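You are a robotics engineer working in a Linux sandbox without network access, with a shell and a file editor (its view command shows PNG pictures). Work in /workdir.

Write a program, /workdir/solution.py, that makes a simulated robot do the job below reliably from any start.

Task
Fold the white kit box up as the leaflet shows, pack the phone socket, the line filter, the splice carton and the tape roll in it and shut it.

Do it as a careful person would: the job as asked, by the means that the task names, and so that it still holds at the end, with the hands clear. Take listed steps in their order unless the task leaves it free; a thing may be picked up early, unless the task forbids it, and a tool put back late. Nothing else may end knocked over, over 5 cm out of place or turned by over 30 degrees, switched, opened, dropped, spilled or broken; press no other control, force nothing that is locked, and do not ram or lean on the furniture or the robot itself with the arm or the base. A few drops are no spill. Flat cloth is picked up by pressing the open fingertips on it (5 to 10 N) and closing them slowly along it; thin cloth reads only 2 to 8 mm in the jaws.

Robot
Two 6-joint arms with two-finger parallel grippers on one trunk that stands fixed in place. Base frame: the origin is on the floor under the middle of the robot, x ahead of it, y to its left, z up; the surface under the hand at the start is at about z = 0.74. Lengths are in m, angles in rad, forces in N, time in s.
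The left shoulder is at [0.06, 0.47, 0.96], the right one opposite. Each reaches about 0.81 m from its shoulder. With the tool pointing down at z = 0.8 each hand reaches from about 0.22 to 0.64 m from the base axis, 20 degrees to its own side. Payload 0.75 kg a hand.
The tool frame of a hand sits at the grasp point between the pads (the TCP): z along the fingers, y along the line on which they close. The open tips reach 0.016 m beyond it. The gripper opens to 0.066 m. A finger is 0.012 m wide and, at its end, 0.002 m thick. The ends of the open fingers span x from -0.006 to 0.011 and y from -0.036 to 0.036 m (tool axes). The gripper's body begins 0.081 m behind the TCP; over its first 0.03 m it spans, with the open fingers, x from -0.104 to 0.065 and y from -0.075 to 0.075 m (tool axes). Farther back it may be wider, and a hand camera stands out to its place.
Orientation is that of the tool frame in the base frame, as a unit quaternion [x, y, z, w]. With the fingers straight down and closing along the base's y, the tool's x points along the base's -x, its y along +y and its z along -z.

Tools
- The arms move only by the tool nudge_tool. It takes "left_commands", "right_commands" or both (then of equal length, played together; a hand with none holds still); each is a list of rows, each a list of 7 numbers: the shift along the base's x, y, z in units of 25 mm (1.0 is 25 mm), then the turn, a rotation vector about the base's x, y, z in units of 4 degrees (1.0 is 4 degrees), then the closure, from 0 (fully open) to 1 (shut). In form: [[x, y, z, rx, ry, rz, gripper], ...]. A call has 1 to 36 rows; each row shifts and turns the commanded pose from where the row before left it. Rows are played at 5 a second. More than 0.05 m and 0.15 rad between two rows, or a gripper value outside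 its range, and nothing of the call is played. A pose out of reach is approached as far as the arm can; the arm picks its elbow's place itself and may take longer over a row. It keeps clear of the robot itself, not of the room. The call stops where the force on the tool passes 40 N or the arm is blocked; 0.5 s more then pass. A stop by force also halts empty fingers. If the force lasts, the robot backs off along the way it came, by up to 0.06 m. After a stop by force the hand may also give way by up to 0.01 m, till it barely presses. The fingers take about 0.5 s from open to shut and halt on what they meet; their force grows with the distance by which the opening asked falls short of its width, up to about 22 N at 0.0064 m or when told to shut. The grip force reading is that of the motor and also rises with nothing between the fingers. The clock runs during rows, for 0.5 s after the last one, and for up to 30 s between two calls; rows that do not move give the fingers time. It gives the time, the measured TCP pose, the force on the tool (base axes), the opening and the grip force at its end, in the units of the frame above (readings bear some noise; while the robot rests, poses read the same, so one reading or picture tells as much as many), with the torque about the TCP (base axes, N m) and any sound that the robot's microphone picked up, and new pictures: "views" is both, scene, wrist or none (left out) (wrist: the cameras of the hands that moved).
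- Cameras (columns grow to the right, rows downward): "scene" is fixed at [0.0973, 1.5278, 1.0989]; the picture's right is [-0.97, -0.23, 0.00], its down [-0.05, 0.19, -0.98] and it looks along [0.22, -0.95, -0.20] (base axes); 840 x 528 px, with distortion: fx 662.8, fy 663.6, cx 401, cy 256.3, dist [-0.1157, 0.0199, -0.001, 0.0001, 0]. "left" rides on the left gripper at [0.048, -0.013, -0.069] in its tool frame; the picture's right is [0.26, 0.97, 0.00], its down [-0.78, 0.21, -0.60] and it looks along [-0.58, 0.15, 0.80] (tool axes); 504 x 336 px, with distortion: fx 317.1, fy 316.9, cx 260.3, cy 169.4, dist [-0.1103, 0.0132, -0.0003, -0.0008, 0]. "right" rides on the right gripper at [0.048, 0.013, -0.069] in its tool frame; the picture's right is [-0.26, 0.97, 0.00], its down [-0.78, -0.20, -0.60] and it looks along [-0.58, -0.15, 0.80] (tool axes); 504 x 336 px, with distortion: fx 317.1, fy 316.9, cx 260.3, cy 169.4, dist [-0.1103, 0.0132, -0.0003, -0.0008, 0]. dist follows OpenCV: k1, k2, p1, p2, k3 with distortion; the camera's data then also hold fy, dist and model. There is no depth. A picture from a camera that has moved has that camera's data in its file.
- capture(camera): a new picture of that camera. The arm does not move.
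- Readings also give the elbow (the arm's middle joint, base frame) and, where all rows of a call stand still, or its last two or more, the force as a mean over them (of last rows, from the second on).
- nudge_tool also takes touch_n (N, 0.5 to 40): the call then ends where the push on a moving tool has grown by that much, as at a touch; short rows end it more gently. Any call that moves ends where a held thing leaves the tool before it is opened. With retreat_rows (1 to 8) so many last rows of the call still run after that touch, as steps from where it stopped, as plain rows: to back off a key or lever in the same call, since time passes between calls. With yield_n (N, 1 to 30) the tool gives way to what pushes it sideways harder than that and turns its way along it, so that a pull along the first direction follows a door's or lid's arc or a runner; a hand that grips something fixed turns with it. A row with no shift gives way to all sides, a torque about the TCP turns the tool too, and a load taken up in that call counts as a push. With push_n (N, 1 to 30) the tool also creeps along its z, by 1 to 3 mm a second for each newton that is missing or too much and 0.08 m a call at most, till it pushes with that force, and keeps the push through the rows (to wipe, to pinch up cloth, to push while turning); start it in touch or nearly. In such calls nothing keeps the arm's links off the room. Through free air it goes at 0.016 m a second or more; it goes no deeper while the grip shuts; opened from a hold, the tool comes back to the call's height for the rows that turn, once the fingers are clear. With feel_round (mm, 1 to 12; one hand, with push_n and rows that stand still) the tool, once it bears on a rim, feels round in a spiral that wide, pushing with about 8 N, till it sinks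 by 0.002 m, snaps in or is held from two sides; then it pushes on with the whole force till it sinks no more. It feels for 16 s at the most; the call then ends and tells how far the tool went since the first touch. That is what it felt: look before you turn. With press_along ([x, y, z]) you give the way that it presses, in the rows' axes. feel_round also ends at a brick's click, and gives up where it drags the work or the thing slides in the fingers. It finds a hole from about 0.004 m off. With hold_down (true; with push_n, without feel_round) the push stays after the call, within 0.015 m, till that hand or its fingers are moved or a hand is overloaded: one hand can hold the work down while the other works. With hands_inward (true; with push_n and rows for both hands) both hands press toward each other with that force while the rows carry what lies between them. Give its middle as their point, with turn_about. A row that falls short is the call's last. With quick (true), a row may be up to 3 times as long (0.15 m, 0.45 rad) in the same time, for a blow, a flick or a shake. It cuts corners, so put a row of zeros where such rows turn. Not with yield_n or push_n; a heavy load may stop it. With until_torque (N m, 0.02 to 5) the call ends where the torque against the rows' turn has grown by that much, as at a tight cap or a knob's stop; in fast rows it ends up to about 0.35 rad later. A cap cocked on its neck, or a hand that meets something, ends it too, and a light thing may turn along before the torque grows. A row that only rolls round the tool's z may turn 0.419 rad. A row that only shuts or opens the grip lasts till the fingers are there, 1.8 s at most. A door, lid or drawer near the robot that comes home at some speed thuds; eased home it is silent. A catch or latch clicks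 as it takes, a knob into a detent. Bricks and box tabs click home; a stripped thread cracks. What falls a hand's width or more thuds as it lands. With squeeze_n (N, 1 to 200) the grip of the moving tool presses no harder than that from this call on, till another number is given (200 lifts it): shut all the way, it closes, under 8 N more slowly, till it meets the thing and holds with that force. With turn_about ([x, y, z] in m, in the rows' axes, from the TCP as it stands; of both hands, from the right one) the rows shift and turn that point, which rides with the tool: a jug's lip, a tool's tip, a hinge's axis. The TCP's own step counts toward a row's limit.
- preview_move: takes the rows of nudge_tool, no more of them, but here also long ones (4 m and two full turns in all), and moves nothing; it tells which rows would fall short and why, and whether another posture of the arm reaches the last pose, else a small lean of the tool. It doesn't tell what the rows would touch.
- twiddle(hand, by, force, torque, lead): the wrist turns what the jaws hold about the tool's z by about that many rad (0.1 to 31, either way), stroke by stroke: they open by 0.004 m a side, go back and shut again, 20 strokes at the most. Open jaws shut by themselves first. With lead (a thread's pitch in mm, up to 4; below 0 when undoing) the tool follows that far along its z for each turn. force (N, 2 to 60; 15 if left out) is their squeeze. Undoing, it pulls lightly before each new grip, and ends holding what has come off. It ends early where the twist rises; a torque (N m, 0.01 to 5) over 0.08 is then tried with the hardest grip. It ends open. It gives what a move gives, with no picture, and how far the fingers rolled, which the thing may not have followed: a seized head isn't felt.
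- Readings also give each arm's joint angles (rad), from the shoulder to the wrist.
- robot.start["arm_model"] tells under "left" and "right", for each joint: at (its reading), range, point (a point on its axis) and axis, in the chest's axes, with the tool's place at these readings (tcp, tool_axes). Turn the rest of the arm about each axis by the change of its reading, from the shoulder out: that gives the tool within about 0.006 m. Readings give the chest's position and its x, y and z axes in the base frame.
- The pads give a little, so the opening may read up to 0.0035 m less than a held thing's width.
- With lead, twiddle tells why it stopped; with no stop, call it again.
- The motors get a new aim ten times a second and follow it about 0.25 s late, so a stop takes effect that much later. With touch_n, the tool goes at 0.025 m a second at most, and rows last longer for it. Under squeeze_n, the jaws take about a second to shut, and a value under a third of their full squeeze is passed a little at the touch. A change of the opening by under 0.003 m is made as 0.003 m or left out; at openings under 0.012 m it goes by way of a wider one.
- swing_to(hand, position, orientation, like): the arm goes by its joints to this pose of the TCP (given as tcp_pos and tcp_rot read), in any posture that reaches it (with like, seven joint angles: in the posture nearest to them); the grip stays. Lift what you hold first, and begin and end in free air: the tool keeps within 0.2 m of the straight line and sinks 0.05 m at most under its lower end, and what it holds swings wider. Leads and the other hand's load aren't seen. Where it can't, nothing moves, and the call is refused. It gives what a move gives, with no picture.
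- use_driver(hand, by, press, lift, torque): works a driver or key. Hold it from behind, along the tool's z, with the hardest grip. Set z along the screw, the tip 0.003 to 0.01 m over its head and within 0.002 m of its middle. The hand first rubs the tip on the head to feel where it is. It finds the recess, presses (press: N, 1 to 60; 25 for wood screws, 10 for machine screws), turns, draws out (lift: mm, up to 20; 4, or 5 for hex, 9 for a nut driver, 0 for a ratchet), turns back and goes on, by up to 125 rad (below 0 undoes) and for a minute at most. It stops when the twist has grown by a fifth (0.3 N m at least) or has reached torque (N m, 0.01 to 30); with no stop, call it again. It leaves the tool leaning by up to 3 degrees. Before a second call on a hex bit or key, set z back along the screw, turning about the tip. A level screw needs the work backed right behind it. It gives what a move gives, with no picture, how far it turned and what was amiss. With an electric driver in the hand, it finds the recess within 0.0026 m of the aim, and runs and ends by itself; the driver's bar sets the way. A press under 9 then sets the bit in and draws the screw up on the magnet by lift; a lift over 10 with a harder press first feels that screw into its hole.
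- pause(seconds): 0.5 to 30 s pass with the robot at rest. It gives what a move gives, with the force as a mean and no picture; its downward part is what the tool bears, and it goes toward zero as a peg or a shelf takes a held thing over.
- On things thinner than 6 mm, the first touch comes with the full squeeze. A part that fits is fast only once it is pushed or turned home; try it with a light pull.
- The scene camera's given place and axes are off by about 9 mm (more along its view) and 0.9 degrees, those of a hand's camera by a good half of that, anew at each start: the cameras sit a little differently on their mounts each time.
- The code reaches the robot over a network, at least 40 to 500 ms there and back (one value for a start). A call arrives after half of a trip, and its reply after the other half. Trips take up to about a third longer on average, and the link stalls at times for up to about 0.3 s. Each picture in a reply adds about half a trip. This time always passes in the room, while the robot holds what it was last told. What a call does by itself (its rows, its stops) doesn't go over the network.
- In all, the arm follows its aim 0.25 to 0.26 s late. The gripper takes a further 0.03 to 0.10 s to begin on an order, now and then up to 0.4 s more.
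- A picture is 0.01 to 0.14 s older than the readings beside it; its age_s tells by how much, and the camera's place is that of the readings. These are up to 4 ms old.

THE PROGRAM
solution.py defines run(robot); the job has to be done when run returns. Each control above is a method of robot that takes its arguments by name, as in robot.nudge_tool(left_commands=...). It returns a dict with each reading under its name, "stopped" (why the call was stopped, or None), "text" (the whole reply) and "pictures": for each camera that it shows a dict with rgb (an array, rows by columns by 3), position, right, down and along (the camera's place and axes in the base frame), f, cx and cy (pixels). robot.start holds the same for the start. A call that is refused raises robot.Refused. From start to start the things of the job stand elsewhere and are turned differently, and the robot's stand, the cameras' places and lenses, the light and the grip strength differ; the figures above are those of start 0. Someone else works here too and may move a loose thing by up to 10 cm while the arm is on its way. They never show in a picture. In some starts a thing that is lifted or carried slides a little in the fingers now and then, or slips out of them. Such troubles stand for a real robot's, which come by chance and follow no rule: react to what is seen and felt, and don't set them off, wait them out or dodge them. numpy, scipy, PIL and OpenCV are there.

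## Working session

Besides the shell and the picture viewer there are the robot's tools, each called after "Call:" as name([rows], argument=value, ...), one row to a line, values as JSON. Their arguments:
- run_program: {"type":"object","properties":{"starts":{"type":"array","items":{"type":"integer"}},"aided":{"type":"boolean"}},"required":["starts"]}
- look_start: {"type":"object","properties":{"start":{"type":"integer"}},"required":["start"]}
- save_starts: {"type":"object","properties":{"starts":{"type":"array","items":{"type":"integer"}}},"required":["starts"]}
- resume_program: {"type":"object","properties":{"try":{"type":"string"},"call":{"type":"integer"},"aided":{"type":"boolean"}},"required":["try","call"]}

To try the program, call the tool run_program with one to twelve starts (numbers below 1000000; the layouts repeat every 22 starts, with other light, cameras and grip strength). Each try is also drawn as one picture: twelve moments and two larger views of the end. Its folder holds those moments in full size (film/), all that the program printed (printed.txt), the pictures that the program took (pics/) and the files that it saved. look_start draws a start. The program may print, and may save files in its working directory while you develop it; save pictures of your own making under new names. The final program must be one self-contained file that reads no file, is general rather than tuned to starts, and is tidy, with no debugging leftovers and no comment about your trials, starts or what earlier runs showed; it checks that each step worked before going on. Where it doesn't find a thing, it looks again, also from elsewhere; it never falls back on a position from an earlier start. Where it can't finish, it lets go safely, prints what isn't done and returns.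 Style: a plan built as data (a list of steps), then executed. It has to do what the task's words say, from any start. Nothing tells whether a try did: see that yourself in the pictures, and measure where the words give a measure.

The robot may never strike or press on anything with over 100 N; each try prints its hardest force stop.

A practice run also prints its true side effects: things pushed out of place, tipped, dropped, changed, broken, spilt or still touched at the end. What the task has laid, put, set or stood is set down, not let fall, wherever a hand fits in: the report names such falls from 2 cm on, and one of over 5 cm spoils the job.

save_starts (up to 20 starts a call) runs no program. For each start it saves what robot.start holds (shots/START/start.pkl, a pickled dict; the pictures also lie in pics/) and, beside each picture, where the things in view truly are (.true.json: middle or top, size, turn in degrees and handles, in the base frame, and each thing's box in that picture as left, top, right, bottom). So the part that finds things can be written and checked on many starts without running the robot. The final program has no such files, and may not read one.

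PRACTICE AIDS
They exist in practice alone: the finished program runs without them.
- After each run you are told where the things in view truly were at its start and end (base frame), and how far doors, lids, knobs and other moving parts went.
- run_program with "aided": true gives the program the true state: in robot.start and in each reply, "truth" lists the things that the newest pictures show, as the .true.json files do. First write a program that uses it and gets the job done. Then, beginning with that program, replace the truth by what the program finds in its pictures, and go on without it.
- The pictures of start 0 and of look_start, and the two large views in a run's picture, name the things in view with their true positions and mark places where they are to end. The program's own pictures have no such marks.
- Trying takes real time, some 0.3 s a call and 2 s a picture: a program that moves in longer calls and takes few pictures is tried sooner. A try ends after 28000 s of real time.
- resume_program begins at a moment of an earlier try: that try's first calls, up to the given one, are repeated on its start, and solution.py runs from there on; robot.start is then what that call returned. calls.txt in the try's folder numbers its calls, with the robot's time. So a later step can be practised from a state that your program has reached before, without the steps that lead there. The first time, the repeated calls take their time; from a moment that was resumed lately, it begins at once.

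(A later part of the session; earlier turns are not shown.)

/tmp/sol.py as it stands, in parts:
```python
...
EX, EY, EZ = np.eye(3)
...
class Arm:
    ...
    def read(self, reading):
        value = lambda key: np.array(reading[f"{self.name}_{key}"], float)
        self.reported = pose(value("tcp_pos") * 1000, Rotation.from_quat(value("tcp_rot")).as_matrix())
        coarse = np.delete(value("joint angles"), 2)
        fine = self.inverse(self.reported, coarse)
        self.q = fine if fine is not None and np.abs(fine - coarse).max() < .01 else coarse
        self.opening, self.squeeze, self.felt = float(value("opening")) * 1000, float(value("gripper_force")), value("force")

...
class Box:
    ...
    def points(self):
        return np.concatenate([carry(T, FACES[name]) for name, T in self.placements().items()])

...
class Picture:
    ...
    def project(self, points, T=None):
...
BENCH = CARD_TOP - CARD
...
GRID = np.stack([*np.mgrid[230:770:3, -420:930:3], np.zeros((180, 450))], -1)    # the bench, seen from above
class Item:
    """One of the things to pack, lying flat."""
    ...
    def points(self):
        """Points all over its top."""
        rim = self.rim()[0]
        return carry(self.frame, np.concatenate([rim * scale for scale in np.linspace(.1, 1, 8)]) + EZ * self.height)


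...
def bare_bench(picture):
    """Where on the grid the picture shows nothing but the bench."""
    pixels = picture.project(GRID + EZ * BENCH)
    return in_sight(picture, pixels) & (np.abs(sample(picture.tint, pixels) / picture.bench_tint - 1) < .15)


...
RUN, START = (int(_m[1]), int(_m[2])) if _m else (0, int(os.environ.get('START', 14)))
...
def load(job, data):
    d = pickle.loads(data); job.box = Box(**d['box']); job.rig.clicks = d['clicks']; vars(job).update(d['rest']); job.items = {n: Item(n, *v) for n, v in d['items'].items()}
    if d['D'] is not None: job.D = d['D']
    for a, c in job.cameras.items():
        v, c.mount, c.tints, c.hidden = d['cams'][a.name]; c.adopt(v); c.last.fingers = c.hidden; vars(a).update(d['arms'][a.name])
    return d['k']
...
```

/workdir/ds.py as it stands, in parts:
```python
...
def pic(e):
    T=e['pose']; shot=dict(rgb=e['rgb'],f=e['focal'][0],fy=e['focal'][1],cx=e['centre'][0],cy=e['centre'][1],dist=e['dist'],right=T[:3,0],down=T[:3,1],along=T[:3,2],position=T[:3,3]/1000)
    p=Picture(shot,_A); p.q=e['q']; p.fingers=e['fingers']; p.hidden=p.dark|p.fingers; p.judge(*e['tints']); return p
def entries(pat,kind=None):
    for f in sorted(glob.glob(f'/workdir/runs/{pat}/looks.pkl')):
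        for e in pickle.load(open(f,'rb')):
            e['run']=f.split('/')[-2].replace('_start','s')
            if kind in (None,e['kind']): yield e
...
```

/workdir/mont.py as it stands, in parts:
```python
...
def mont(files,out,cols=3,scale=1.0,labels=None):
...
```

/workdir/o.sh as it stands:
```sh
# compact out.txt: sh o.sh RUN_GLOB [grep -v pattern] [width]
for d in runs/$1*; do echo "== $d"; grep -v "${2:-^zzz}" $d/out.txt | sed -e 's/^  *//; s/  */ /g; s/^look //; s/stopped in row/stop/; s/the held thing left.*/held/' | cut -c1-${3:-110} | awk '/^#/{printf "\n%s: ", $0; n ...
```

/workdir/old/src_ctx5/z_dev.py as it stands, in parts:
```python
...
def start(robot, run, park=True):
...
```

```bash
cd /workdir; sh o.sh 059_start7 | cut -c1-1500; sh o.sh 059_start15 | cut -c1-1500
```

```text
== runs/059_start7

# 0 blank found and left hand calibrated c0 t0: c18 1.00 d0.4  | cal 14 [2.0, 3.0, 3.0, 2.0, 4.0, 4.0, 2.0, 2.0, 1.0, 2.0, 4.0, 2.0, 2.0, 2.0] | 
# 1 way clear for the blank c18 t72: see c21 phone 393,-56 e2,-0 | see c21 splice 503,-54 e1,-1 | see c22 line f 342,25 e0,-0 | plan l phone n120 tilt24 skew0 -> 314,-132  | see c23 line f 339,22 e4,0 | see c23 splice 503,-55 e2,-2 | see c23 phone 392,-57 e3,-0 | plan l phone n120 tilt24 skew0 -> 314,-132  | plan l splice n120 tilt45 skew16 -> 458,-132  | see c32 splice 503,-52 e1,-1 | plan l splice n120 tilt45 skew16 -> 458,-132  | plan l line f n120 None  | plan l line f n120 None  | 
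# 2 left side up c42 t138: c50 1.00 d0.4 0.3,-0.0,0.0 | c58 0.75 d3.6 0.1,0.4,0.1 LS6/14 | c59+ 1.00 d0.6 -0.4,0.4,-0.1 LS11/14 | c66 1.00 d0.7 -0.5,0.5,-0.0 LS29/30 | c74 1.00 d0.5 0.7,0.9,-0.2 LS53/52 | c82 0.91 d0.5 -0.4,0.3,0.1 | c90 1.00 d0.6 -0.5,0.5,-0.0 LS72/72 LFE-0/-0 LBE-0/-0 | 
# 3 blank in the middle c90 t265: c98 1.00 d0.5 -0.1,0.0,0.1 | 
# 4 right hand calibrated c98 t289: c109 0.99 d0.5 -0.2,-0.3,0.1 | cal 8 [4.0, 4.0, 2.0, 5.0, 5.0, 4.0, 2.0, 2.0] | 
# 5 things found c109 t334: see c112 tape r 589,-106 e2,0 | 
# 6 room to fold c112 t343: plan r line f n120 tilt0 skew0 -> 386,-204  | see c113 line f 311,-56 e3,0 | plan r line f n120 tilt8 skew0 -> 386,-204  | ! 122 heard: thud | 
# 7 right side up c122 t369: c133 1.00 d0.7 0.0,-0.1,-0.0 RS13/13 | ! 140 stop 17 (left hand): held | c145 1.00 d0.8 0.2,0.2,-0.0 RS27/27 | c154 1.00 d0.7 1.0,0.6,0.1 RS48/48 | c161 1.00 d0.8 -0.1,0.6,0.0 | c171 1.00 d0.8 -0.5,0.3,-0.1 RS71/71 RFE0/0 RBE0/0 | c181 0.98 d4.5 0.1,0.3,-0.1 RS80/80 RFE-13/-6 RBE-6/-6 | c182+ 0.98 d0.5 0.2,0.2,-0.1 RS80/80 RFE-6 RBE-6/-6 | 
# 8 left side upright c182 t520: c191 0.78 d1.3 0.5,-0.5,0.1 LS93/80 LFE4/-7 LBE-2/-7 | c192+ 0.98 d0.6 0.9,0.3,-0.1 LS80/80 LFE-7/-7 LBE-7/-7 | 
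# 9 left wing up c192 t550: c202 0.99 d1.3 0.7,0.7,0.4 LW25/25 | c203+ 1.00 d0.7 0.6,0.8,0.3 LW25/25 | c212 0.99 d0.5 0.6,0.8,0.3 LW52/52 | c221 1.00 d1.0 1.5,0.6,0.3 LW82/82 | c231 0.98 d0.6 0.2,1.0,-0.0 LW95/95 | 
# 10 right wing up c231 t653: c238 0.99 d11.1 0.3,0.5,-0.1 RW13/0 | c239+ 0.99 d0.8 0.8,0.5,-0.0 RW2/0 | c247 0.98 d1.1 0.3,0.7,0.0 RW1/1 | c248+ 0.99 d0.6 0.3,0.6,0.0 RW1/1 | c257 0.98 d0.7 1.0,1.1,0.1 RW13/14 | c266 0.99 d3.5 0.7,0.7,0.2 RW30/29 | c267+ 0.99 d0.5 0.8,0.6,0.2 RW29/29 | c276 0.98 d0.6 1.3,0.5,0.3 RW56/56 | c286 0.99 d1.0 1.1,0.4,0.3 RW82/82 | c294 0.98 d0.7 0.3,0.9,0.1 | c304 0.86 d1.0 1.0,0.9,0.1 RW95/94 | c305+ 0.93 d0.7 0.1,1.3,-0.1 RW94/94 | 
# 11 flap up c305 t866: c315 0.76 d2.1 1.0,1.7,-0.4 FL25/24 | c316+ 0.92 d1.0 1.1,1.0,-0.1 FL23/24 | c325 0.99 d1.1 0.9,0.6,0.1 FL52/52 | c335 0.98 d1.2 0.4,1.2,-0.1 FL67/67 | c336+ 0.98 d0.8 0.4,0.6,-0.1 FL68/67 | 
# 12 inner wall's edge raised c336 t949: c344 0.99 d0.6 0.1,0.2,0.1 | c353 0.98 d1.0 1.2,0.7,0.1 WT8/8 | 
# 13 box in both hands' reach c353 t991: c361 0.97 d0.7 0.3,0.2,0.0 | 
# 14 right front ear in c361 t1010: c374 0.79 d1.5 -0.2,0.8,0.0 RFE68/69 | c375+ 0.96 d0.6 -0.3,0.6,0.1 RFE69/69 | 
# 15 left front ear in c375 t1054: c386 0.82 d0.7 0.4,0.6,-0.2 LFE66/68 | c387+ 0.71 d0.5 0.4,0.7,0.1 LFE66/68 | c388++ 0.90 d0.5 1.0,0.8,-0.1 LFE68/68 | 
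# 16 front wall up c388 t1104: c402 0.97 d4.8 2.0,1.1,-0.1 FW23/25 WT16/11 | c403+ 0.93 d1.1 1.4,1.1,-0.1 FW24/25 WT12/11 | 
# 17 inner wall creased c403 t1156: c416 0.99 d0.8 0.2,0.8,-0.1 FW8/9 WT60/59 | 
# 18 inner wall rolled and its tabs home c416 t1201: ! 434 heard: click, click | 
# 19 back ears in c437 t1269: c438 0.95 d0.7 0.4,1.4,0.2 | c458 0.92 d5.8 -0.1,1.5,-0.1 RBE88/88 LBE86/87 | c459+ 0.93 d0.5 -0.2,1.5,0.1 RBE88/88 LBE87/87 | 
# 20 back wall and lid up c459 t1339: c473 0.97 d0.9 -0.2,0.9,-0.1 BW20/19 LID-2/-2 | 
# 21 phone socket packed c473 t1384: plan l phone n21 tilt24 skew0 -> 400,87  | see c474 phone 314,-133 e4,0 | plan l phone n21 tilt24 skew0 -> 400,87  | 
# 22 line filter packed c485 t1415: plan l line f n21 None  | plan r line f n120 tilt0 skew0 -> 314,-36  | see c487 splice 459,-133 e1,2 | TROUBLE c487 the line filter is not where it was | c492 0.96 d0.6 0.0,1.6,0.2 | TROUBLE c510 the line filter is not to be seen | c512 0.99 d0.6 0.3,1.7,-0.0 | TROUBLE c530 the line filter is not to be seen | c532 0.94 d0.7 0.1,1.5,0.0 | TROUBLE c550 the line filter is not to be seen | c552 0.96 d0.6 0.1,1.8,0.1 | TROUBLE c570 the line filter is not to be seen | c572 0.97 d0.7 0.4,1.8,0.0 | TROUBLE c590 the line filter is not to be seen | c592 0.97 d0.8 0.2,1.9,0.1 | TROUBLE c610 the line filter is not to be seen | c612 0.93 d0.7 0.5,1.3,0.1 | TROUBLE c630 the line filter is not to be seen | c632 0.96 d0.7 0.3,2.2,-0.0 | TROUBLE c650 the line filter is not to be seen | c652 0.99 d0.7 0.2,2.2,0.0 | TROUBLE c670 the line filter is not to be seen | c672 0.99 d0.7 0.1,1.6,0.1 | TROUBLE c690 the line filter is not to be seen | c692 0.97 d0.7 0.2,1.2,-0.0 | TROUBLE c710 the line filter is not to be seen | real 3212 sim 2161.5 | LS91 RS91 LBE87 RBE88 WT88 BW19 LID-2 LW89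 RW94 FL66 | 
17:37:23
== runs/059_start15

# 0 blank found and left hand calibrated c0 t0: c18 0.96 d0.5  | cal 14 [4.0, 3.0, 2.0, 2.0, 6.0, 1.0, 2.0, 2.0, 3.0, 2.0, 3.0, 4.0, 1.0, 7.0] | 
# 1 way clear for the blank c18 t64: 
# 2 left side up c20 t69: c28 1.00 d0.5 0.5,1.0,0.2 | c35 1.00 d0.8 0.5,0.7,0.1 LS1/0 | c42 1.00 d1.2 1.1,0.5,0.3 LS3/2 | c43+ 1.00 d0.7 1.0,0.7,0.2 LS3/2 | c50 1.00 d0.5 0.6,1.0,0.3 LS23/23 | c58 1.00 d0.7 1.1,1.0,0.3 LS43/43 | c67 1.00 d1.3 0.7,0.8,0.1 LS70/70 LFE-0/0 LBE-0/-0 | c68+ 1.00 d0.6 0.6,0.0,-0.1 LS70/70 LFE-0/0 LBE0/-0 | 
# 3 blank in the middle c68 t197: c76 0.95 d0.6 0.5,0.6,-0.1 | 
# 4 right hand calibrated c76 t217: c87 1.00 d0.5 0.5,0.0,0.0 | cal 7 [1.0, 2.0, 4.0, 3.0, 3.0, 4.0, 5.0] | 
# 5 things found c87 t264: see c89 phone 377,-186 e0,-1 | MISS c89 line f 423,-34 | see c89 splice 526,-146 e1,-1 | see c89 tape r 692,-129 e1,0 | see c90 line f 422,-34 e1,1 | 
# 6 room to fold c90 t273: plan r line f n120 tilt24 skew0 -> 578,-48  | see c91 line f 422,-36 e2,2 | plan r line f n120 tilt24 skew0 -> 578,-48  | 
# 7 right side up c101 t295: c112 1.00 d0.7 0.3,0.5,0.1 RS9/9 | c121 1.00 d0.9 0.6,0.7,0.0 RS28/27 | c128 1.00 d0.7 0.9,-0.1,0.1 RS48/48 | c135 1.00 d0.7 0.8,0.6,0.1 | c145 0.99 d0.7 0.6,0.1,0.2 RS71/71 RFE0/0 RBE0/0 | c153 0.99 d0.7 0.3,0.5,0.1 RS80/80 RFE-5/-5 RBE-5/-5 | 
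# 8 left side upright c153 t425: ! 160 stop 17 (left hand): held | c165 0.99 d0.9 1.2,0.6,0.2 LS80/80 LFE-5/-6 LBE-6/-6 | 
# 9 left wing up c165 t448: c173 0.99 d0.8 0.8,0.3,0.2 LW25/26 | c181 0.98 d0.6 1.0,0.2,0.1 LW51/52 | c189 0.98 d0.6 -0.4,0.6,-0.0 LW80/80 | c197 0.99 d0.6 0.3,0.4,-0.0 LW93/94 | 
# 10 right wing up c197 t536: c205 0.99 d1.1 0.6,-0.2,0.3 RW28/28 | c212 0.97 d0.6 0.6,0.2,0.1 RW55/55 | c220 0.96 d1.2 0.9,0.7,0.3 RW82/82 | c221+ 0.96 d0.5 0.7,0.7,0.2 RW82/82 | c231 0.93 d0.8 0.7,0.4,0.0 RW94/94 | 
# 11 flap up c231 t635: c239 0.98 d1.2 2.0,-0.5,0.2 FL23/20 | c240+ 1.00 d0.8 0.8,0.3,0.1 FL21/20 | c248 0.99 d0.8 1.1,0.7,0.2 | c256 0.98 d0.8 1.0,0.8,0.3 FL51/50 | c265 0.99 d0.8 0.2,0.5,-0.0 FL70/70 | 
# 12 inner wall's edge raised c265 t714: c274 0.99 d0.8 0.6,1.0,0.2 WT8/8 | 
# 13 box in both hands' reach c274 t735: c282 0.99 d0.7 0.3,-0.0,0.1 | 
# 14 right front ear in c282 t752: c294 0.81 d1.5 0.8,0.1,0.1 RFE61/69 | c295+ 0.89 d0.8 -0.4,-0.2,0.2 RFE68/69 | 
# 15 left front ear in c295 t792: c307 0.70 d1.0 1.1,1.0,0.1 LFE65/69 | c308+ 0.98 d0.5 1.6,1.0,0.0 LFE69/69 | 
# 16 front wall up c308 t833: c320 0.79 d2.1 -0.6,1.8,0.2 FW23/26 WT17/12 | c321+ 0.97 d0.9 0.6,1.5,0.2 FW26/26 WT12/12 | 
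# 17 inner wall creased c321 t879: c334 0.99 d0.8 0.9,0.5,-0.0 FW9/9 WT61/62 | 
# 18 inner wall rolled and its tabs home c334 t921: ! 350 stop 8 (right hand): the force on the tool passed its limit at 40 N ; the commanded pose is now the meas | TROUBLE c350 a move was stopped: stop 8 (right hand): the force on the tool passed its limit at 40 N (the read | c361 0.78 d3.4 6.9,7.5,-0.2 FW60/51 WT70/86 | c362+ 0.52 d3.0 7.4,6.0,-0.3 FW58/51 WT72/86 | c363++ 0.57 d1.2 7.5,6.0,-0.1 FW58 WT77 | c364++ 0.87 d2.3 0.9,4.2,0.1 FL63 RS80/79 RW94/94 LS79/80 LW90/90 FW52 WT84 | ! 384 heard: click, click | 
# 19 back ears in c387 t1176: c388 0.99 d1.0 1.0,1.7,0.4 | c406 0.93 d0.8 1.1,0.7,0.2 RBE89/88 LBE87/86 | 
# 20 back wall and lid up c406 t1232: c419 0.95 d0.8 1.8,1.2,0.5 BW15/14 LID-10/-10 | 
# 21 phone socket packed c419 t1275: plan l phone n21 None  | plan r phone n120 tilt0 skew0 -> 326,-36  | see c421 phone 376,-186 e1,-0 | plan r phone n120 tilt0 skew0 -> 326,-36  | plan l phone n21 tilt0 skew0 -> 407,75  | see c430 phone 326,-35 e3,0 | plan l phone n21 tilt0 skew0 -> 407,75  | 
# 22 line filter packed c439 t1324: plan l line f n21 None  | plan r line f n120 tilt24 skew0 -> 326,-36  | see c441 line f 579,-51 e3,-0 | plan r line f n120 tilt24 skew0 -> 326,-36  | plan l line f n21 tilt0 skew0 -> 336,92  | see c450 line f 326,-37 e3,-1 | plan l line f n21 tilt0 skew0 -> 336,92  | TROUBLE c456 the line filter is not held as planned | c461 0.99 d0.7 1.5,0.8,0.3 | see c463 line f 419,-68 e3,0 | plan l line f n21 tilt14 skew0 -> 336,92  | see c465 line f 420,-68 e2,-0 | plan l line f n21 tilt14 skew0 -> 336,92  | 
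# 23 splice carton packed c474 t1408: plan l splice n21 None  | plan r splice n120 tilt0 skew0 -> 314,-36  | see c476 splice 527,-145 e1,-0 | plan r splice n120 tilt0 skew0 -> 314,-36  | plan l splice n21 tilt0 skew0 -> 423,151  | see c487 splice 311,-39 e2,0 | plan l splice n21 tilt0 skew0 -> 423,151  | 
# 24 tape roll packed c494 t1454: plan l tape r n21 None  | plan r tape r n120 tilt45 skew15 -> 314,-36  | see c496 tape r 691,-129 e1,0 | plan r tape r n120 tilt45 skew15 -> 314,-36  | plan l tape r n21 tilt0 skew0 -> 345,154  | see c506 tape r 315,-36 e1,0 | plan l tape r n21 tilt0 skew0 -> 345,154  | 
# 25 lid shut c515 t1504: ! 519 stop 11 (left hand): the force on the tool passed its limit at 40 N ; the commanded pose is now the meas | TROUBLE c519 a move was stopped: stop 11 (left hand): the force on the tool passed its limit at 40 N (the read | c530 0.85 d1.1 1.9,0.5,0.4 BW15/14 LID-10/-10 | c531+ 0.90 d0.6 1.8,0.6,0.5 BW15/14 LID-11/-10 | ! 535 stop 10 (left hand): the force on the tool passed its limit at 40 N ; the commanded pose is now the meas | TROUBLE c535 a move was stopped: stop 10 (left hand): the force on the tool passed its limit at 40 N (the read | c546 0.94 d0.9 0.4,0.8,0.2 BW14/14 LID-9/-10 | ! 550 stop 10 (left hand): the force on the tool passed its limit at 40 N ; the commanded pose is now the meas | TROUBLE c550 a move was stopped: stop 10 (left hand): the force on the tool passed its limit at 40 N (the read | c561 0.94 d0.8 0.8,0.6,-0.1 BW14/14 LID-11/-10 | ! 565 stop 11 (left hand): the force on the tool passed its limit at 40 N ; the commanded pose is now the meas | TROUBLE c565 a move was stopped: stop 11 (left hand): the force on the tool passed its limit at 40 N (the read | c576 0.81 d1.1 1.2,0.9,0.6 BW13/14 LID-9/-10 | c577+ 0.86 d0.7 1.2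,1.1,0.5 BW13/14 LID-9/-10 | ! 581 stop 12 (left hand): the force on the tool passed its limit at 40 N ; the commanded pose is now the meas | TROUBLE c581 a move was stopped: stop 12 (left hand): the force on the tool passed its limit at 40 N (the read | real 2806 sim 1733.7 | LS90 RS91 LBE86 RBE88 WT90 BW14 L
17:37:23
```

```bash
cd /workdir; sed -n '/^c11[2-9] /p;/^c12[0-3] /p' runs/059_start7/trace.txt | cut -c1-130; echo; sed -n '/^c39[0-9] /p;/^c40[0-6] /p' runs/059_start3/trace.txt | cut -c1-190; echo;  sed -n '/^c34[2-9] /p;/^c35[0-1] /p;/^c37[2-9] /p;/^c38[0-6] /p' runs/059_start15/trace.txt | cut -c1-190 | sed 's/ LW.*//'; echo; sed -n '/^c40[7-9] /p;/^c41[0-9] /p' runs/059_start15/trace.txt | cut -c1-190| sed 's/ LS.* BW/ BW/'
```

```text
c112 t343 picture_from:1079 view:1092 r[94,-278,226]e[0,-1,1] w66.0/66 g0 F14 | -0.2,-0.3,0.1 
c113 t347 picture_from:1079 transfer:1769 r[-65,-129,94]e[-1,3,0] w66.0/66 g0 F18 | -0.2,-0.3,0.0 LS72
c114 t355 transfer:1780 <genexpr>:1845 r[-75,-219,55]e[-1,1,1] w62.9/62 g0 F14 | -0.3,-0.3,0.1 LS72
c115 t356 transfer:1781 <genexpr>:1845 r[-76,-221,38]e[-1,-1,1] w62.9/62 g0 F4 | -0.3,-0.3,0.1 LS72
c116 t357 settle:368 transfer:1782 r[-76,-222,35]e[-1,-2,-1] w62.9/62 g0 F12 | -0.3,-0.3,0.1 LS72
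c117 t358 settle:368 transfer:1782 r[-74,-220,36]e[1,1,-1] w62.9/62 g0 F12 | -0.3,-0.3,0.1 LS72
c118 t359 transfer:1784 <genexpr>:1845 r[-74,-219,8]e[0,1,0] w62.9/62 g0 F4 | -0.3,-0.3,0.1 LS72
c119 t362 transfer:1787 <genexpr>:1845 r[-74,-219,7]e[0,1,-1] w40.1/0 g33 F10 | 1.6,8.4,-0.3 LS72
c120 t365 transfer:1792 <genexpr>:1845 r[1,-368,48]e[0,0,1] w40.1/0 g33 F11 | 1.6,8.5,-0.3 
c121 t367 transfer:1798 <genexpr>:1845 r[1,-368,10]e[0,0,1] w40.1/0 g33 F2 | 1.6,8.5,-0.3 
c122 t369 transfer:1800 <genexpr>:1845 r[1,-368,49]e[0,1,3] w47.9/48 g0 F4 | 1.6,8.5,-0.3 
c123 t373 seat:1270 lift:1282 l[113,11,79]e[0,1,3] w66.0/66 g0 F11 | 1.6,8.4,-0.3 LS72

c390 t1079 settle:368 holding:1356 l[0,50,8]e[0,-1,1] w40.8/40 g0 F8 | 1.8,2.1,-0.1 LS71 RS71 LFE69 RFE68 LBE-8 RBE-5 FW9 LW95
c391 t1081 holding:1357 __enter__:141 l[-1,51,3]e[-1,0,-1] w40.8/40 g0 F16 | 1.8,2.1,-0.1 LS71 RS71 LFE69 RFE68 LBE-8 RBE-5 FW9 LW95
c392 t1085 roll_inner_wall:1540 inner_wall_rolled:1574 r[-9,-183,68]e[1,-1,0] w66.0/66 g0 F9 | 1.8,2.1,-0.1 LS71 RS71 LFE69 RFE68 LBE-8 RBE-5 FW9 WT8 IW54
c393 t1089 roll_inner_wall:1543 inner_wall_rolled:1574 r[-8,-111,35]e[2,-3,-1] w66.0/66 g0 F6 | 1.8,2.1,-0.1 LS71 RS71 LFE69 RFE68 LBE-8 RBE-5 FW23 WT8 IW54
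c394 t1091 roll_inner_wall:1543 inner_wall_rolled:1574 r[-8,-92,65]e[2,-4,-2] w66.0/66 g0 F3 | 1.8,2.1,-0.1 LS70 RS69 LFE81 RFE80 LBE-8 RBE-5 FW67 WT7 IW54
c395 t1092 roll_inner_wall:1543 inner_wall_rolled:1574 r[-6,-80,68]e[4,-5,-1] w66.0/66 g0 F12 | 1.8,2.1,-0.1 LS70 RS69 LFE94 RFE94 LBE-8 RBE-5 FW86 WT6 IW49
c396 t1094 roll_inner_wall:1543 inner_wall_rolled:1574 r[-7,-83,61]e[3,-2,0] w46.3/46 g0 F3 | 1.8,2.1,-0.1 LS71 RS70 LFE97 RFE98 LBE-8 RBE-5 FW90 WT5 IW47
c397 t1098 roll_inner_wall:1543 inner_wall_rolled:1574 r[-7,-72,59]e[3,7,16] w35.9/35 g3 F18 | 2.0,2.5,-0.1 LS78 RS78 LFE111 RFE111 LBE-8 RBE-5 FW95 WT11 IW66
c398 t1103 roll_inner_wall:1543 inner_wall_rolled:1574 r[-10,-89,65]e[0,-1,-2] w65.8/66 g0 F11 | 2.2,2.5,-0.3 LS78 RS78 LFE85 RFE85 LBE-8 RBE-5 FW72 WT8 IW55
c399 t1104 roll_inner_wall:1543 inner_wall_rolled:1574 r[-7,-79,67]e[3,-3,-3] w65.8/66 g0 F11 | 2.2,2.5,-0.3 LS78 RS78 LFE92 RFE92 LBE-8 RBE-5 FW88 WT7 IW52
c400 t1106 roll_inner_wall:1543 inner_wall_rolled:1574 r[-9,-82,59]e[1,-2,-2] w46.5/46 g0 F4 | 2.2,2.5,-0.3 LS78 RS78 LFE94 RFE94 LBE-8 RBE-5 FW90 WT6 IW51
c401 t1110 roll_inner_wall:1543 inner_wall_rolled:1574 r[-7,-74,55]e[3,4,12] w36.7/35 g5 F16 | 2.2,2.9,-0.1 LS81 RS81 LFE96 RFE96 LBE-8 RBE-5 FW91 WT6 IW81
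c402 t1112 roll_inner_wall:1543 inner_wall_rolled:1574 r[-2,-73,52]e[8,13,45] w33.8/22 g4 F11 | 5.1,5.8,0.7 LS83 RS83 LFE95 RFE95 LBE-8 RBE-5 FW91 WT11 IW88
c403 t1113 withdraw:1064 reach:1909 r[-2,-71,59]e[0,2,7] w46.3/46 g0 F5 | 5.1,5.8,0.7 LS83 RS83 LFE89 RFE89 LBE-8 RBE-5 FW88 WT11 IW78
c404 t1115 withdraw:1064 reach:1909 r[-36,-73,131]e[2,6,18] w46.3/46 g0 F16 | 5.1,5.8,0.7 LS81 RS80 LFE80 RFE80 LBE-8 RBE-5 FW50 WT8 IW55
c405 t1116 withdraw:1064 reach:1909 r[-37,-73,188]e[0,6,16] w46.3/46 g0 F6 | 5.3,5.8,0.5 LS81 RS80 LFE80 RFE80 LBE-8 RBE-5 FW50 WT8 IW55
c406 t1117 withdraw:1064 reach:1909 l[5,52,7]e[3,-2,4] w40.8/41 g0 F6 | 5.3,5.8,0.5 LS81 RS80 LFE80 RFE80 LBE-8 RBE-5 FW50 WT8 IW55

c342 t942 roll_inner_wall:1543 inner_wall_rolled:1574 r[-10,-91,65]e[0,-2,-2] w65.8/66 g1 F3 | 1.3,0.5,0.1 LS69 RS69 LFE83 RFE83 LBE-8 RBE-7 FW73 WT49 IW12
c343 t943 roll_inner_wall:1543 inner_wall_rolled:1574 r[-7,-79,68]e[3,-3,-2] w65.8/66 g1 F13 | 1.7,0.5,0.1 LS70 RS70 LFE105 RFE105 LBE-8 RBE-7 FW91 WT39 IW11
c344 t944 roll_inner_wall:1543 inner_wall_rolled:1574 r[-9,-81,60]e[1,0,-1] w46.0/46 g0 F3 | 1.7,0.5,0.1 LS72 RS72 LFE110 RFE110 LBE-8 RBE-7 FW95 WT37 IW10
c345 t949 roll_inner_wall:1543 inner_wall_rolled:1574 r[-7,-75,59]e[3,3,15] w35.5/35 g0 F23 | 1.7,0.9,0.3 LS81 RS81 LFE112 RFE112 LBE-8 RBE-7 FW94 WT48 IW27
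c346 t954 roll_inner_wall:1543 inner_wall_rolled:1574 r[-12,-87,67]e[-2,0,0] w66.0/66 g0 F13 | 1.7,1.1,0.3 LS81 RS81 LFE87 RFE87 LBE-8 RBE-7 FW78 WT45 IW12
c347 t955 roll_inner_wall:1543 inner_wall_rolled:1574 r[-7,-78,69]e[3,-3,0] w66.0/66 g0 F12 | 1.7,1.1,0.3 LS81 RS81 LFE99 RFE99 LBE-8 RBE-7 FW92 WT42 IW12
c348 t956 roll_inner_wall:1543 inner_wall_rolled:1574 r[-9,-81,61]e[1,-1,0] w46.2/46 g0 F2 | 1.7,1.1,0.3 LS76 RS76 LFE109 RFE109 LBE-8 RBE-7 FW94 WT42 IW12
c349 t960 roll_inner_wall:1543 inner_wall_rolled:1574 r[-6,-76,55]e[4,3,11] w36.2/35 g4 F18 | 2.1,1.1,0.3 LS83 RS83 LFE104 RFE104 LBE-8 RBE-7 FW92 WT40 IW44
c350 t962 roll_inner_wall:1543 inner_wall_rolled:1574 r[-2,-75,54]e[8,11,47] w31.8/22 g7 F12 | 4.6,4.5,0.8 LS85 RS85 LFE104 RFE104 LBE-8 RBE-7 FW92 WT42 IW52
c351 t963 withdraw:1064 reach:1909 r[-1,-71,62]e[1,4,9] w43.5/44 g0 F14 | 4.6,4.5,0.8 LS83 RS83 LFE88 RFE88 LBE-8 RBE-7 FW82 WT50 IW39
c372 t1130 roll_inner_wall:1543 inner_wall_rolled:1574 r[-10,-90,66]e[0,-2,-1] w66.0/66 g0 F4 | 1.1,3.8,0.1 LS77 RS77 LFE84 RFE84 LBE-8 RBE-7 FW70 WT48 IW35
c373 t1131 roll_inner_wall:1543 inner_wall_rolled:1574 r[-6,-79,70]e[4,-3,1] w66.0/66 g0 F12 | 1.1,3.8,0.1 LS77 RS77 LFE99 RFE100 LBE-8 RBE-7 FW87 WT39 IW31
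c374 t1132 roll_inner_wall:1543 inner_wall_rolled:1574 r[-9,-82,62]e[1,-2,1] w46.5/46 g1 F4 | 1.1,3.8,0.1 LS78 RS78 LFE100 RFE100 LBE-8 RBE-7 FW89 WT36 IW30
c375 t1136 roll_inner_wall:1543 inner_wall_rolled:1574 r[-6,-76,51]e[4,2,8] w35.0/35 g1 F13 | 1.1,3.8,0.1 LS84 RS84 LFE98 RFE99 LBE-8 RBE-7 FW90 WT45 IW48
c376 t1141 roll_inner_wall:1543 inner_wall_rolled:1574 r[-10,-87,67]e[0,0,0] w66.0/66 g0 F12 | 1.1,3.8,0.1 LS81 RS81 LFE86 RFE86 LBE-8 RBE-7 FW74 WT46 IW35
c377 t1142 roll_inner_wall:1543 inner_wall_rolled:1574 r[-6,-79,69]e[4,-4,0] w66.0/66 g0 F12 | 1.1,3.8,0.1 LS80 RS80 LFE94 RFE95 LBE-8 RBE-7 FW86 WT42 IW33
c378 t1143 roll_inner_wall:1543 inner_wall_rolled:1574 r[-10,-82,61]e[0,-2,0] w46.0/46 g0 F4 | 1.1,3.8,0.1 LS81 RS81 LFE97 RFE97 LBE-8 RBE-7 FW90 WT39 IW32
c379 t1148 roll_inner_wall:1543 inner_wall_rolled:1574 r[-6,-78,48]e[4,0,5] w34.5/35 g1 F14 | 1.1,3.8,0.1 LS85 RS85 LFE90 RFE90 LBE-8 RBE-6 FW88 WT48 IW54
c380 t1150 roll_inner_wall:1543 inner_wall_rolled:1574 r[-9,-84,11]e[1,2,4] w23.2/22 g1 F15 | 1.1,3.8,0.1 LS89 RS89 LFE90 RFE90 LBE-8 RBE-6 FW89 WT92 IW70
c381 t1153 click_tabs:1562 roll_inner_wall:1545 r[-10,-91,10]e[0,2,3] w11.8/12 g0 F16 | 1.1,3.6,0.2 LS89 RS89 LFE90 RFE90 LBE-8 RBE-6 FW90 WT73 IW106
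c382 t1157 click_tabs:1562 roll_inner_wall:1545 r[-11,-91,10]e[-1,2,3] w6.0/0 g8 F12 | 0.9,2.8,-0.1 LS89 RS89 LFE90 RFE90 LBE-8 RBE-6 FW90 WT82 IW99
c383 t1165 click_tabs:1562 roll_inner_wall:1545 r[-12,-91,43]e[-2,1,0] w6.5/0 g6 F14 | 0.9,2.2,-0.1 LS89 RS89 LFE90 RFE90 LBE-8 RBE-6 FW90 WT86 IW94
c384 t1167 click_tabs:1562 roll_inner_wall:1545 r[-17,-92,31]e[-7,0,-12] w5.5/0 g33 F14 | 0.7,1.6,-0.4 LS89 RS89 LFE90 RFE90 LBE-8 RBE-6 FW90 WT89 IW92
c385 t1169 roll_inner_wall:1546 inner_wall_rolled:1574 r[-11,-92,86]e[-1,0,1] w29.5/30 g0 F7 | 0.7,1.6,-0.4 LS89 RS89 LFE90 RFE90 LBE-8 RBE-6 FW90 WT88 IW91
c386 t1174 park:1051 holding:1359 r[-88,-534,258]e[1,1,-1] w29.5/30 g0 F7 | 0.7,1.6,-0.4 LS89 RS89 LFE90 RFE90 LBE-8 RBE-6 FW90 WT88 IW91

c407 t1237 park:1051 holding:1352 l[-79,265,258]e[0,0,0] w65.3/66 g0 F5 | 1.1,0.7,0.2 LS92 RS91 LBE86 RBE88 WT88 LW90 RW93 FL69
c408 t1241 holding:1353 __enter__:141 r[2,-87,105]e[2,0,2] w55.3/56 g0 F10 | 1.1,0.6,0.2 LS92 RS91 LFE90 RFE90 LBE86 RBE88 FW90 WT88 IW91
c409 t1243 holding:1355 __enter__:141 r[2,-88,60]e[2,-1,0] w55.3/56 g0 F2 | 1.1,0.6,0.2 LS92 RS91 LFE90 RFE90 LBE86 RBE88 FW90 WT88 IW91
c410 t1244 settle:368 holding:1356 r[1,-87,59]e[1,0,0] w55.3/56 g0 F11 | 1.1,0.6,0.2 LS92 RS91 LFE90 RFE90 LBE86 RBE88 FW90 WT88 IW91
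c411 t1245 holding:1357 __enter__:141 r[1,-88,53]e[1,-1,-2] w55.3/56 g0 F11 | 1.1,-0.8,0.1 tilt3 BW-3
c412 t1249 back_wall_up:1589 work:2021 l[-86,213,95]e[1,1,-1] w39.3/40 g0 F4 | 0.2,-1.0,0.0 tilt2 BW3 LID-2 LW90
c413 t1253 back_wall_up:1592 work:2021 l[-88,214,24]e[0,2,-2] w0.8/0 g33 F2 | 0.1,-1.2,0.2 tilt2 RS91 LFE90 RFE90 LBE86 FW90 WT88 IW91 BW-2 LID-2 LW90
c414 t1257 back_wall_up:1594 work:2021 l[-86,67,120]e[2,4,9] w0.8/0 g32 F20 | 4.1,-15.5,1.5 BW91 LID-12 LW89
c415 t1262 back_wall_up:1595 work:2021 l[-87,165,131]e[1,1,0] w40.5/40 g0 F6 | 3.9,-9.5,0.1 tilt3 BW24 LID-9 LW88
c416 t1266 park:1051 holding:1359 l[-79,265,259]e[0,0,0] w40.5/40 g0 F5 | 3.1,-10.2,0.2 tilt2 BW16
c417 t1267 holding:1360 __exit__:148 r[2,-87,104]e[2,0,0] w55.3/56 g0 F6 | 1.9,-11.6,0.1 BW14
c418 t1272 park:1051 picture_from:1078 r[-85,-536,259]e[-1,0,1] w55.3/56 g0 F7 | 2.1,-11.5,0.2 BW14 LID-10 LW88 RW93 FL69
c419 t1275 picture_from:1079 view:1092 l[-37,159,172]e[1,1,0] w66.0/66 g0 F8 | 2.1,-11.5,0.2 BW14 LID-10 LW88 RW93 FL69
```

```bash
cd /workdir; cat > tr.py <<'E'
# truth of an item over calls: python3 tr.py RUN name c0 c1
import pickle,sys,glob,numpy as np
L=pickle.load(open(glob.glob(f'/workdir/runs/{sys.argv[1]}/log.pkl')[0],'rb'))
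for k in range(int(sys.argv[3]),int(sys.argv[4])+1):
    n,a,r=L[k]; t=[x for x in r.get('truth',[]) if sys.argv[2] in x['name']]
    print(k,n[:5],r.get('time_s'),[(np.round(np.array(x['centre'])*1000).astype(int).tolist(),x['yaw'],x.get('tilt')) for x in t], *[f"{h[0]}{np.round(np.array(r[h+'_tcp_pos'])*1000).astype(int).tolist()} w{r[h+'_opening']*1000:.0f}" for h in ('left','right') if h+'_commands' in a])
E
python3 tr.py 059_start7 filter 112 124; python3 tr.py 059_start15 filter 449 462; cat mont.py; ls runs/059_start0/pics | head -30 | tr '\n' ' '
```

```text
112 nudge 343.4 [([321, -58, 751], -6.0, 0)] r[486, -118, 976] w66
113 nudge 346.8 [([321, -58, 751], -6.0, 0)] r[330, 47, 854] w66
114 nudge 354.6 [([321, -58, 751], -6.0, 0)] r[316, -39, 814] w63
115 nudge 355.7 [([321, -58, 751], -6.0, 0)] r[315, -41, 797] w63
116 nudge 356.8 [([321, -58, 751], -6.0, 0)] r[316, -42, 794] w63
117 nudge 357.9 [([321, -58, 751], -6.0, 0)] r[317, -39, 795] w63
118 nudge 359.4 [([321, -58, 751], -6.0, 0)] r[316, -38, 767] w63
119 nudge 361.6 [([322, -52, 751], -6.0, 0)] r[317, -38, 766] w40
120 nudge 365.1 [([397, -201, 792], 1.0, 0)] r[394, -190, 807] w40
121 nudge 366.8 [([397, -201, 753], 1.0, 0)] r[393, -190, 769] w40
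122 nudge 369.1 [([379, -491, 11], -56.0, 0)] r[394, -190, 808] w48
123 nudge 373.4 [([379, -491, 11], -56.0, 0)] l[507, 173, 837] w66
124 nudge 375.1 [([379, -491, 11], -56.0, 0)] l[509, 170, 764] w66
449 nudge 1350.5 [([317, -36, 751], -120.0, 0)] r[292, -406, 1017] w48
450 nudge 1355.4 [([317, -36, 751], -120.0, 0)] l[307, -50, 854] w66
451 nudge 1357.7 [([410, -68, 751], -120.0, 0)] l[319, -33, 810] w62
452 nudge 1358.7 [([410, -68, 751], -120.0, 0)] l[319, -32, 792] w62
453 nudge 1359.7 [([410, -68, 751], -120.0, 0)] l[318, -31, 788] w62
454 nudge 1360.6 [([410, -68, 751], -120.0, 0)] l[318, -34, 793] w62
455 nudge 1362.0 [([410, -68, 751], -120.0, 0)] l[318, -33, 761] w62
456 nudge 1364.5 [([410, -68, 751], -120.0, 0)] l[316, -30, 758] w0
457 nudge 1365.7 [([410, -68, 751], -120.0, 0)] l[315, -30, 756] w12
458 nudge 1367.0 [([410, -68, 751], -120.0, 0)] l[316, -32, 826] w12
459 nudge 1368.2 [([410, -68, 751], -120.0, 0)] l[316, -33, 888] w12
460 nudge 1372.5 [([410, -68, 751], -120.0, 0)] l[298, 400, 1015] w12
461 nudge 1376.6 [([410, -68, 751], -120.0, 0)] l[414, 168, 922] w66
462 nudge 1380.0 [([410, -68, 751], -120.0, 0)] l[298, 399, 1016] w66
import sys,cv2,numpy as np
def mont(files,out,cols=3,scale=1.0,labels=None):
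    ims=[cv2.imread(f) if isinstance(f,str) else f for f in files]
    h,w=ims[0].shape[:2]
    w2,h2=int(w*scale),int(h*scale)
    rows=(len(ims)+cols-1)//cols
    M=np.zeros((rows*h2,cols*w2,3),np.uint8)
    for i,im in enumerate(ims):
        im=cv2.resize(im,(w2,h2),interpolation=cv2.INTER_AREA if scale<1 else cv2.INTER_CUBIC)
        l=labels[i] if labels else (files[i].split('/')[-1] if isinstance(files[i],str) else str(i))
        cv2.putText(im,str(l),(4,14),cv2.FONT_HERSHEY_SIMPLEX,0.45,(0,255,255),1)
        M[i//cols*h2:(i//cols+1)*h2,i%cols*w2:(i%cols+1)*w2]=im
    cv2.imwrite(out,M)
if __name__=='__main__':
    mont(sys.argv[4:],sys.argv[1],int(sys.argv[2]),float(sys.argv[3]))
000_left.json 000_left.png 000_right.json 000_right.png 000_scene.json 000_scene.png 005_left.json 005_left.png 006_left.json 006_left.png 008_left.json 008_left.png 010_left.json 010_left.png 011_left.json 011_left.png 013_left.json 013_left.png 014_left.json 014_left.png 016_left.json 016_left.png 017_left.json 017_left.png 019_left.json 019_left.png 020_left.json 020_left.png 022_left.json 022_left.png 
```

```bash
cd /workdir; cat > lk.py <<'E'
# montage of kept pictures: python3 lk.py RUN call call ...   (draws the true box and the true items)
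exec(open('/workdir/ds.py').read())
ES={e['call']:e for e in entries(sys.argv[1])}; ims=[]
for c in map(int,sys.argv[2:]):
    e=ES[c]; p=pic(e); im=np.ascontiguousarray(p.rgb[...,::-1]).copy()
    for n,t in e['items'].items():
        for q in p.project(Item(n,t[0],t[1],t[3]).points()[-40:]):
            if np.abs(q).max()<1e4: cv2.circle(im,tuple(map(int,q)),1,(255,0,255),-1)
    G=GRID[::4,::4]; b=bare_bench(p)[::4,::4]
    for q in p.project(G[b]+EZ*BENCH): cv2.circle(im,tuple(map(int,q)),1,(255,128,0),-1)
    ims.append(im)
mont(ims,'/workdir/v/a.png',min(3,len(ims)),1,sys.argv[2:])
E
python3 lk.py 059_start7 110 111 112; cp v/a.png v/b.png; python3 lk.py 059_start0 19 20 30;  python3 - <<'E'
import cv2,numpy as np
cv2.imwrite('/workdir/v/a.png',np.vstack([cv2.imread('/workdir/v/b.png'),cv2.imread('/workdir/v/a.png')]))
E
```

```text
Traceback (most recent call last):
  File "/workdir/lk.py", line 5, in <module>
    e=ES[c]; p=pic(e); im=np.ascontiguousarray(p.rgb[...,::-1]).copy()
      ~~^^^
KeyError: 110
Traceback (most recent call last):
  File "<stdin>", line 2, in <module>
ValueError: all the input array dimensions except for the concatenation axis must match exactly, but along dimension 1, the array at index 0 has size 1008 and the array at index 1 has size 1512
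```

View /workdir/v/a.png

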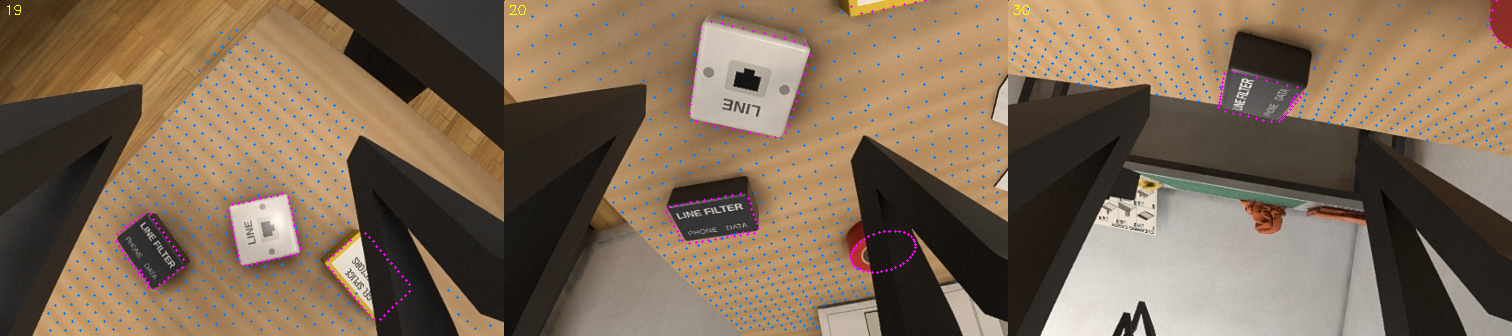

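```bash
cd /workdir; python3 - <<'E'
import pickle,cv2,numpy as np
from mont import mont
ims=[];lab=[]
for s in range(22):
    d=pickle.load(open(f'shots/{s}/start.pkl','rb'))['pictures']; ims.append(np.ascontiguousarray(d['scene']['rgb'][...,::-1])); lab.append(f"{s} {np.round(d['scene']['position'],2).tolist()}")
mont(ims,'v/a.png',4,.45,lab)
E
```

```text
(no output)
```

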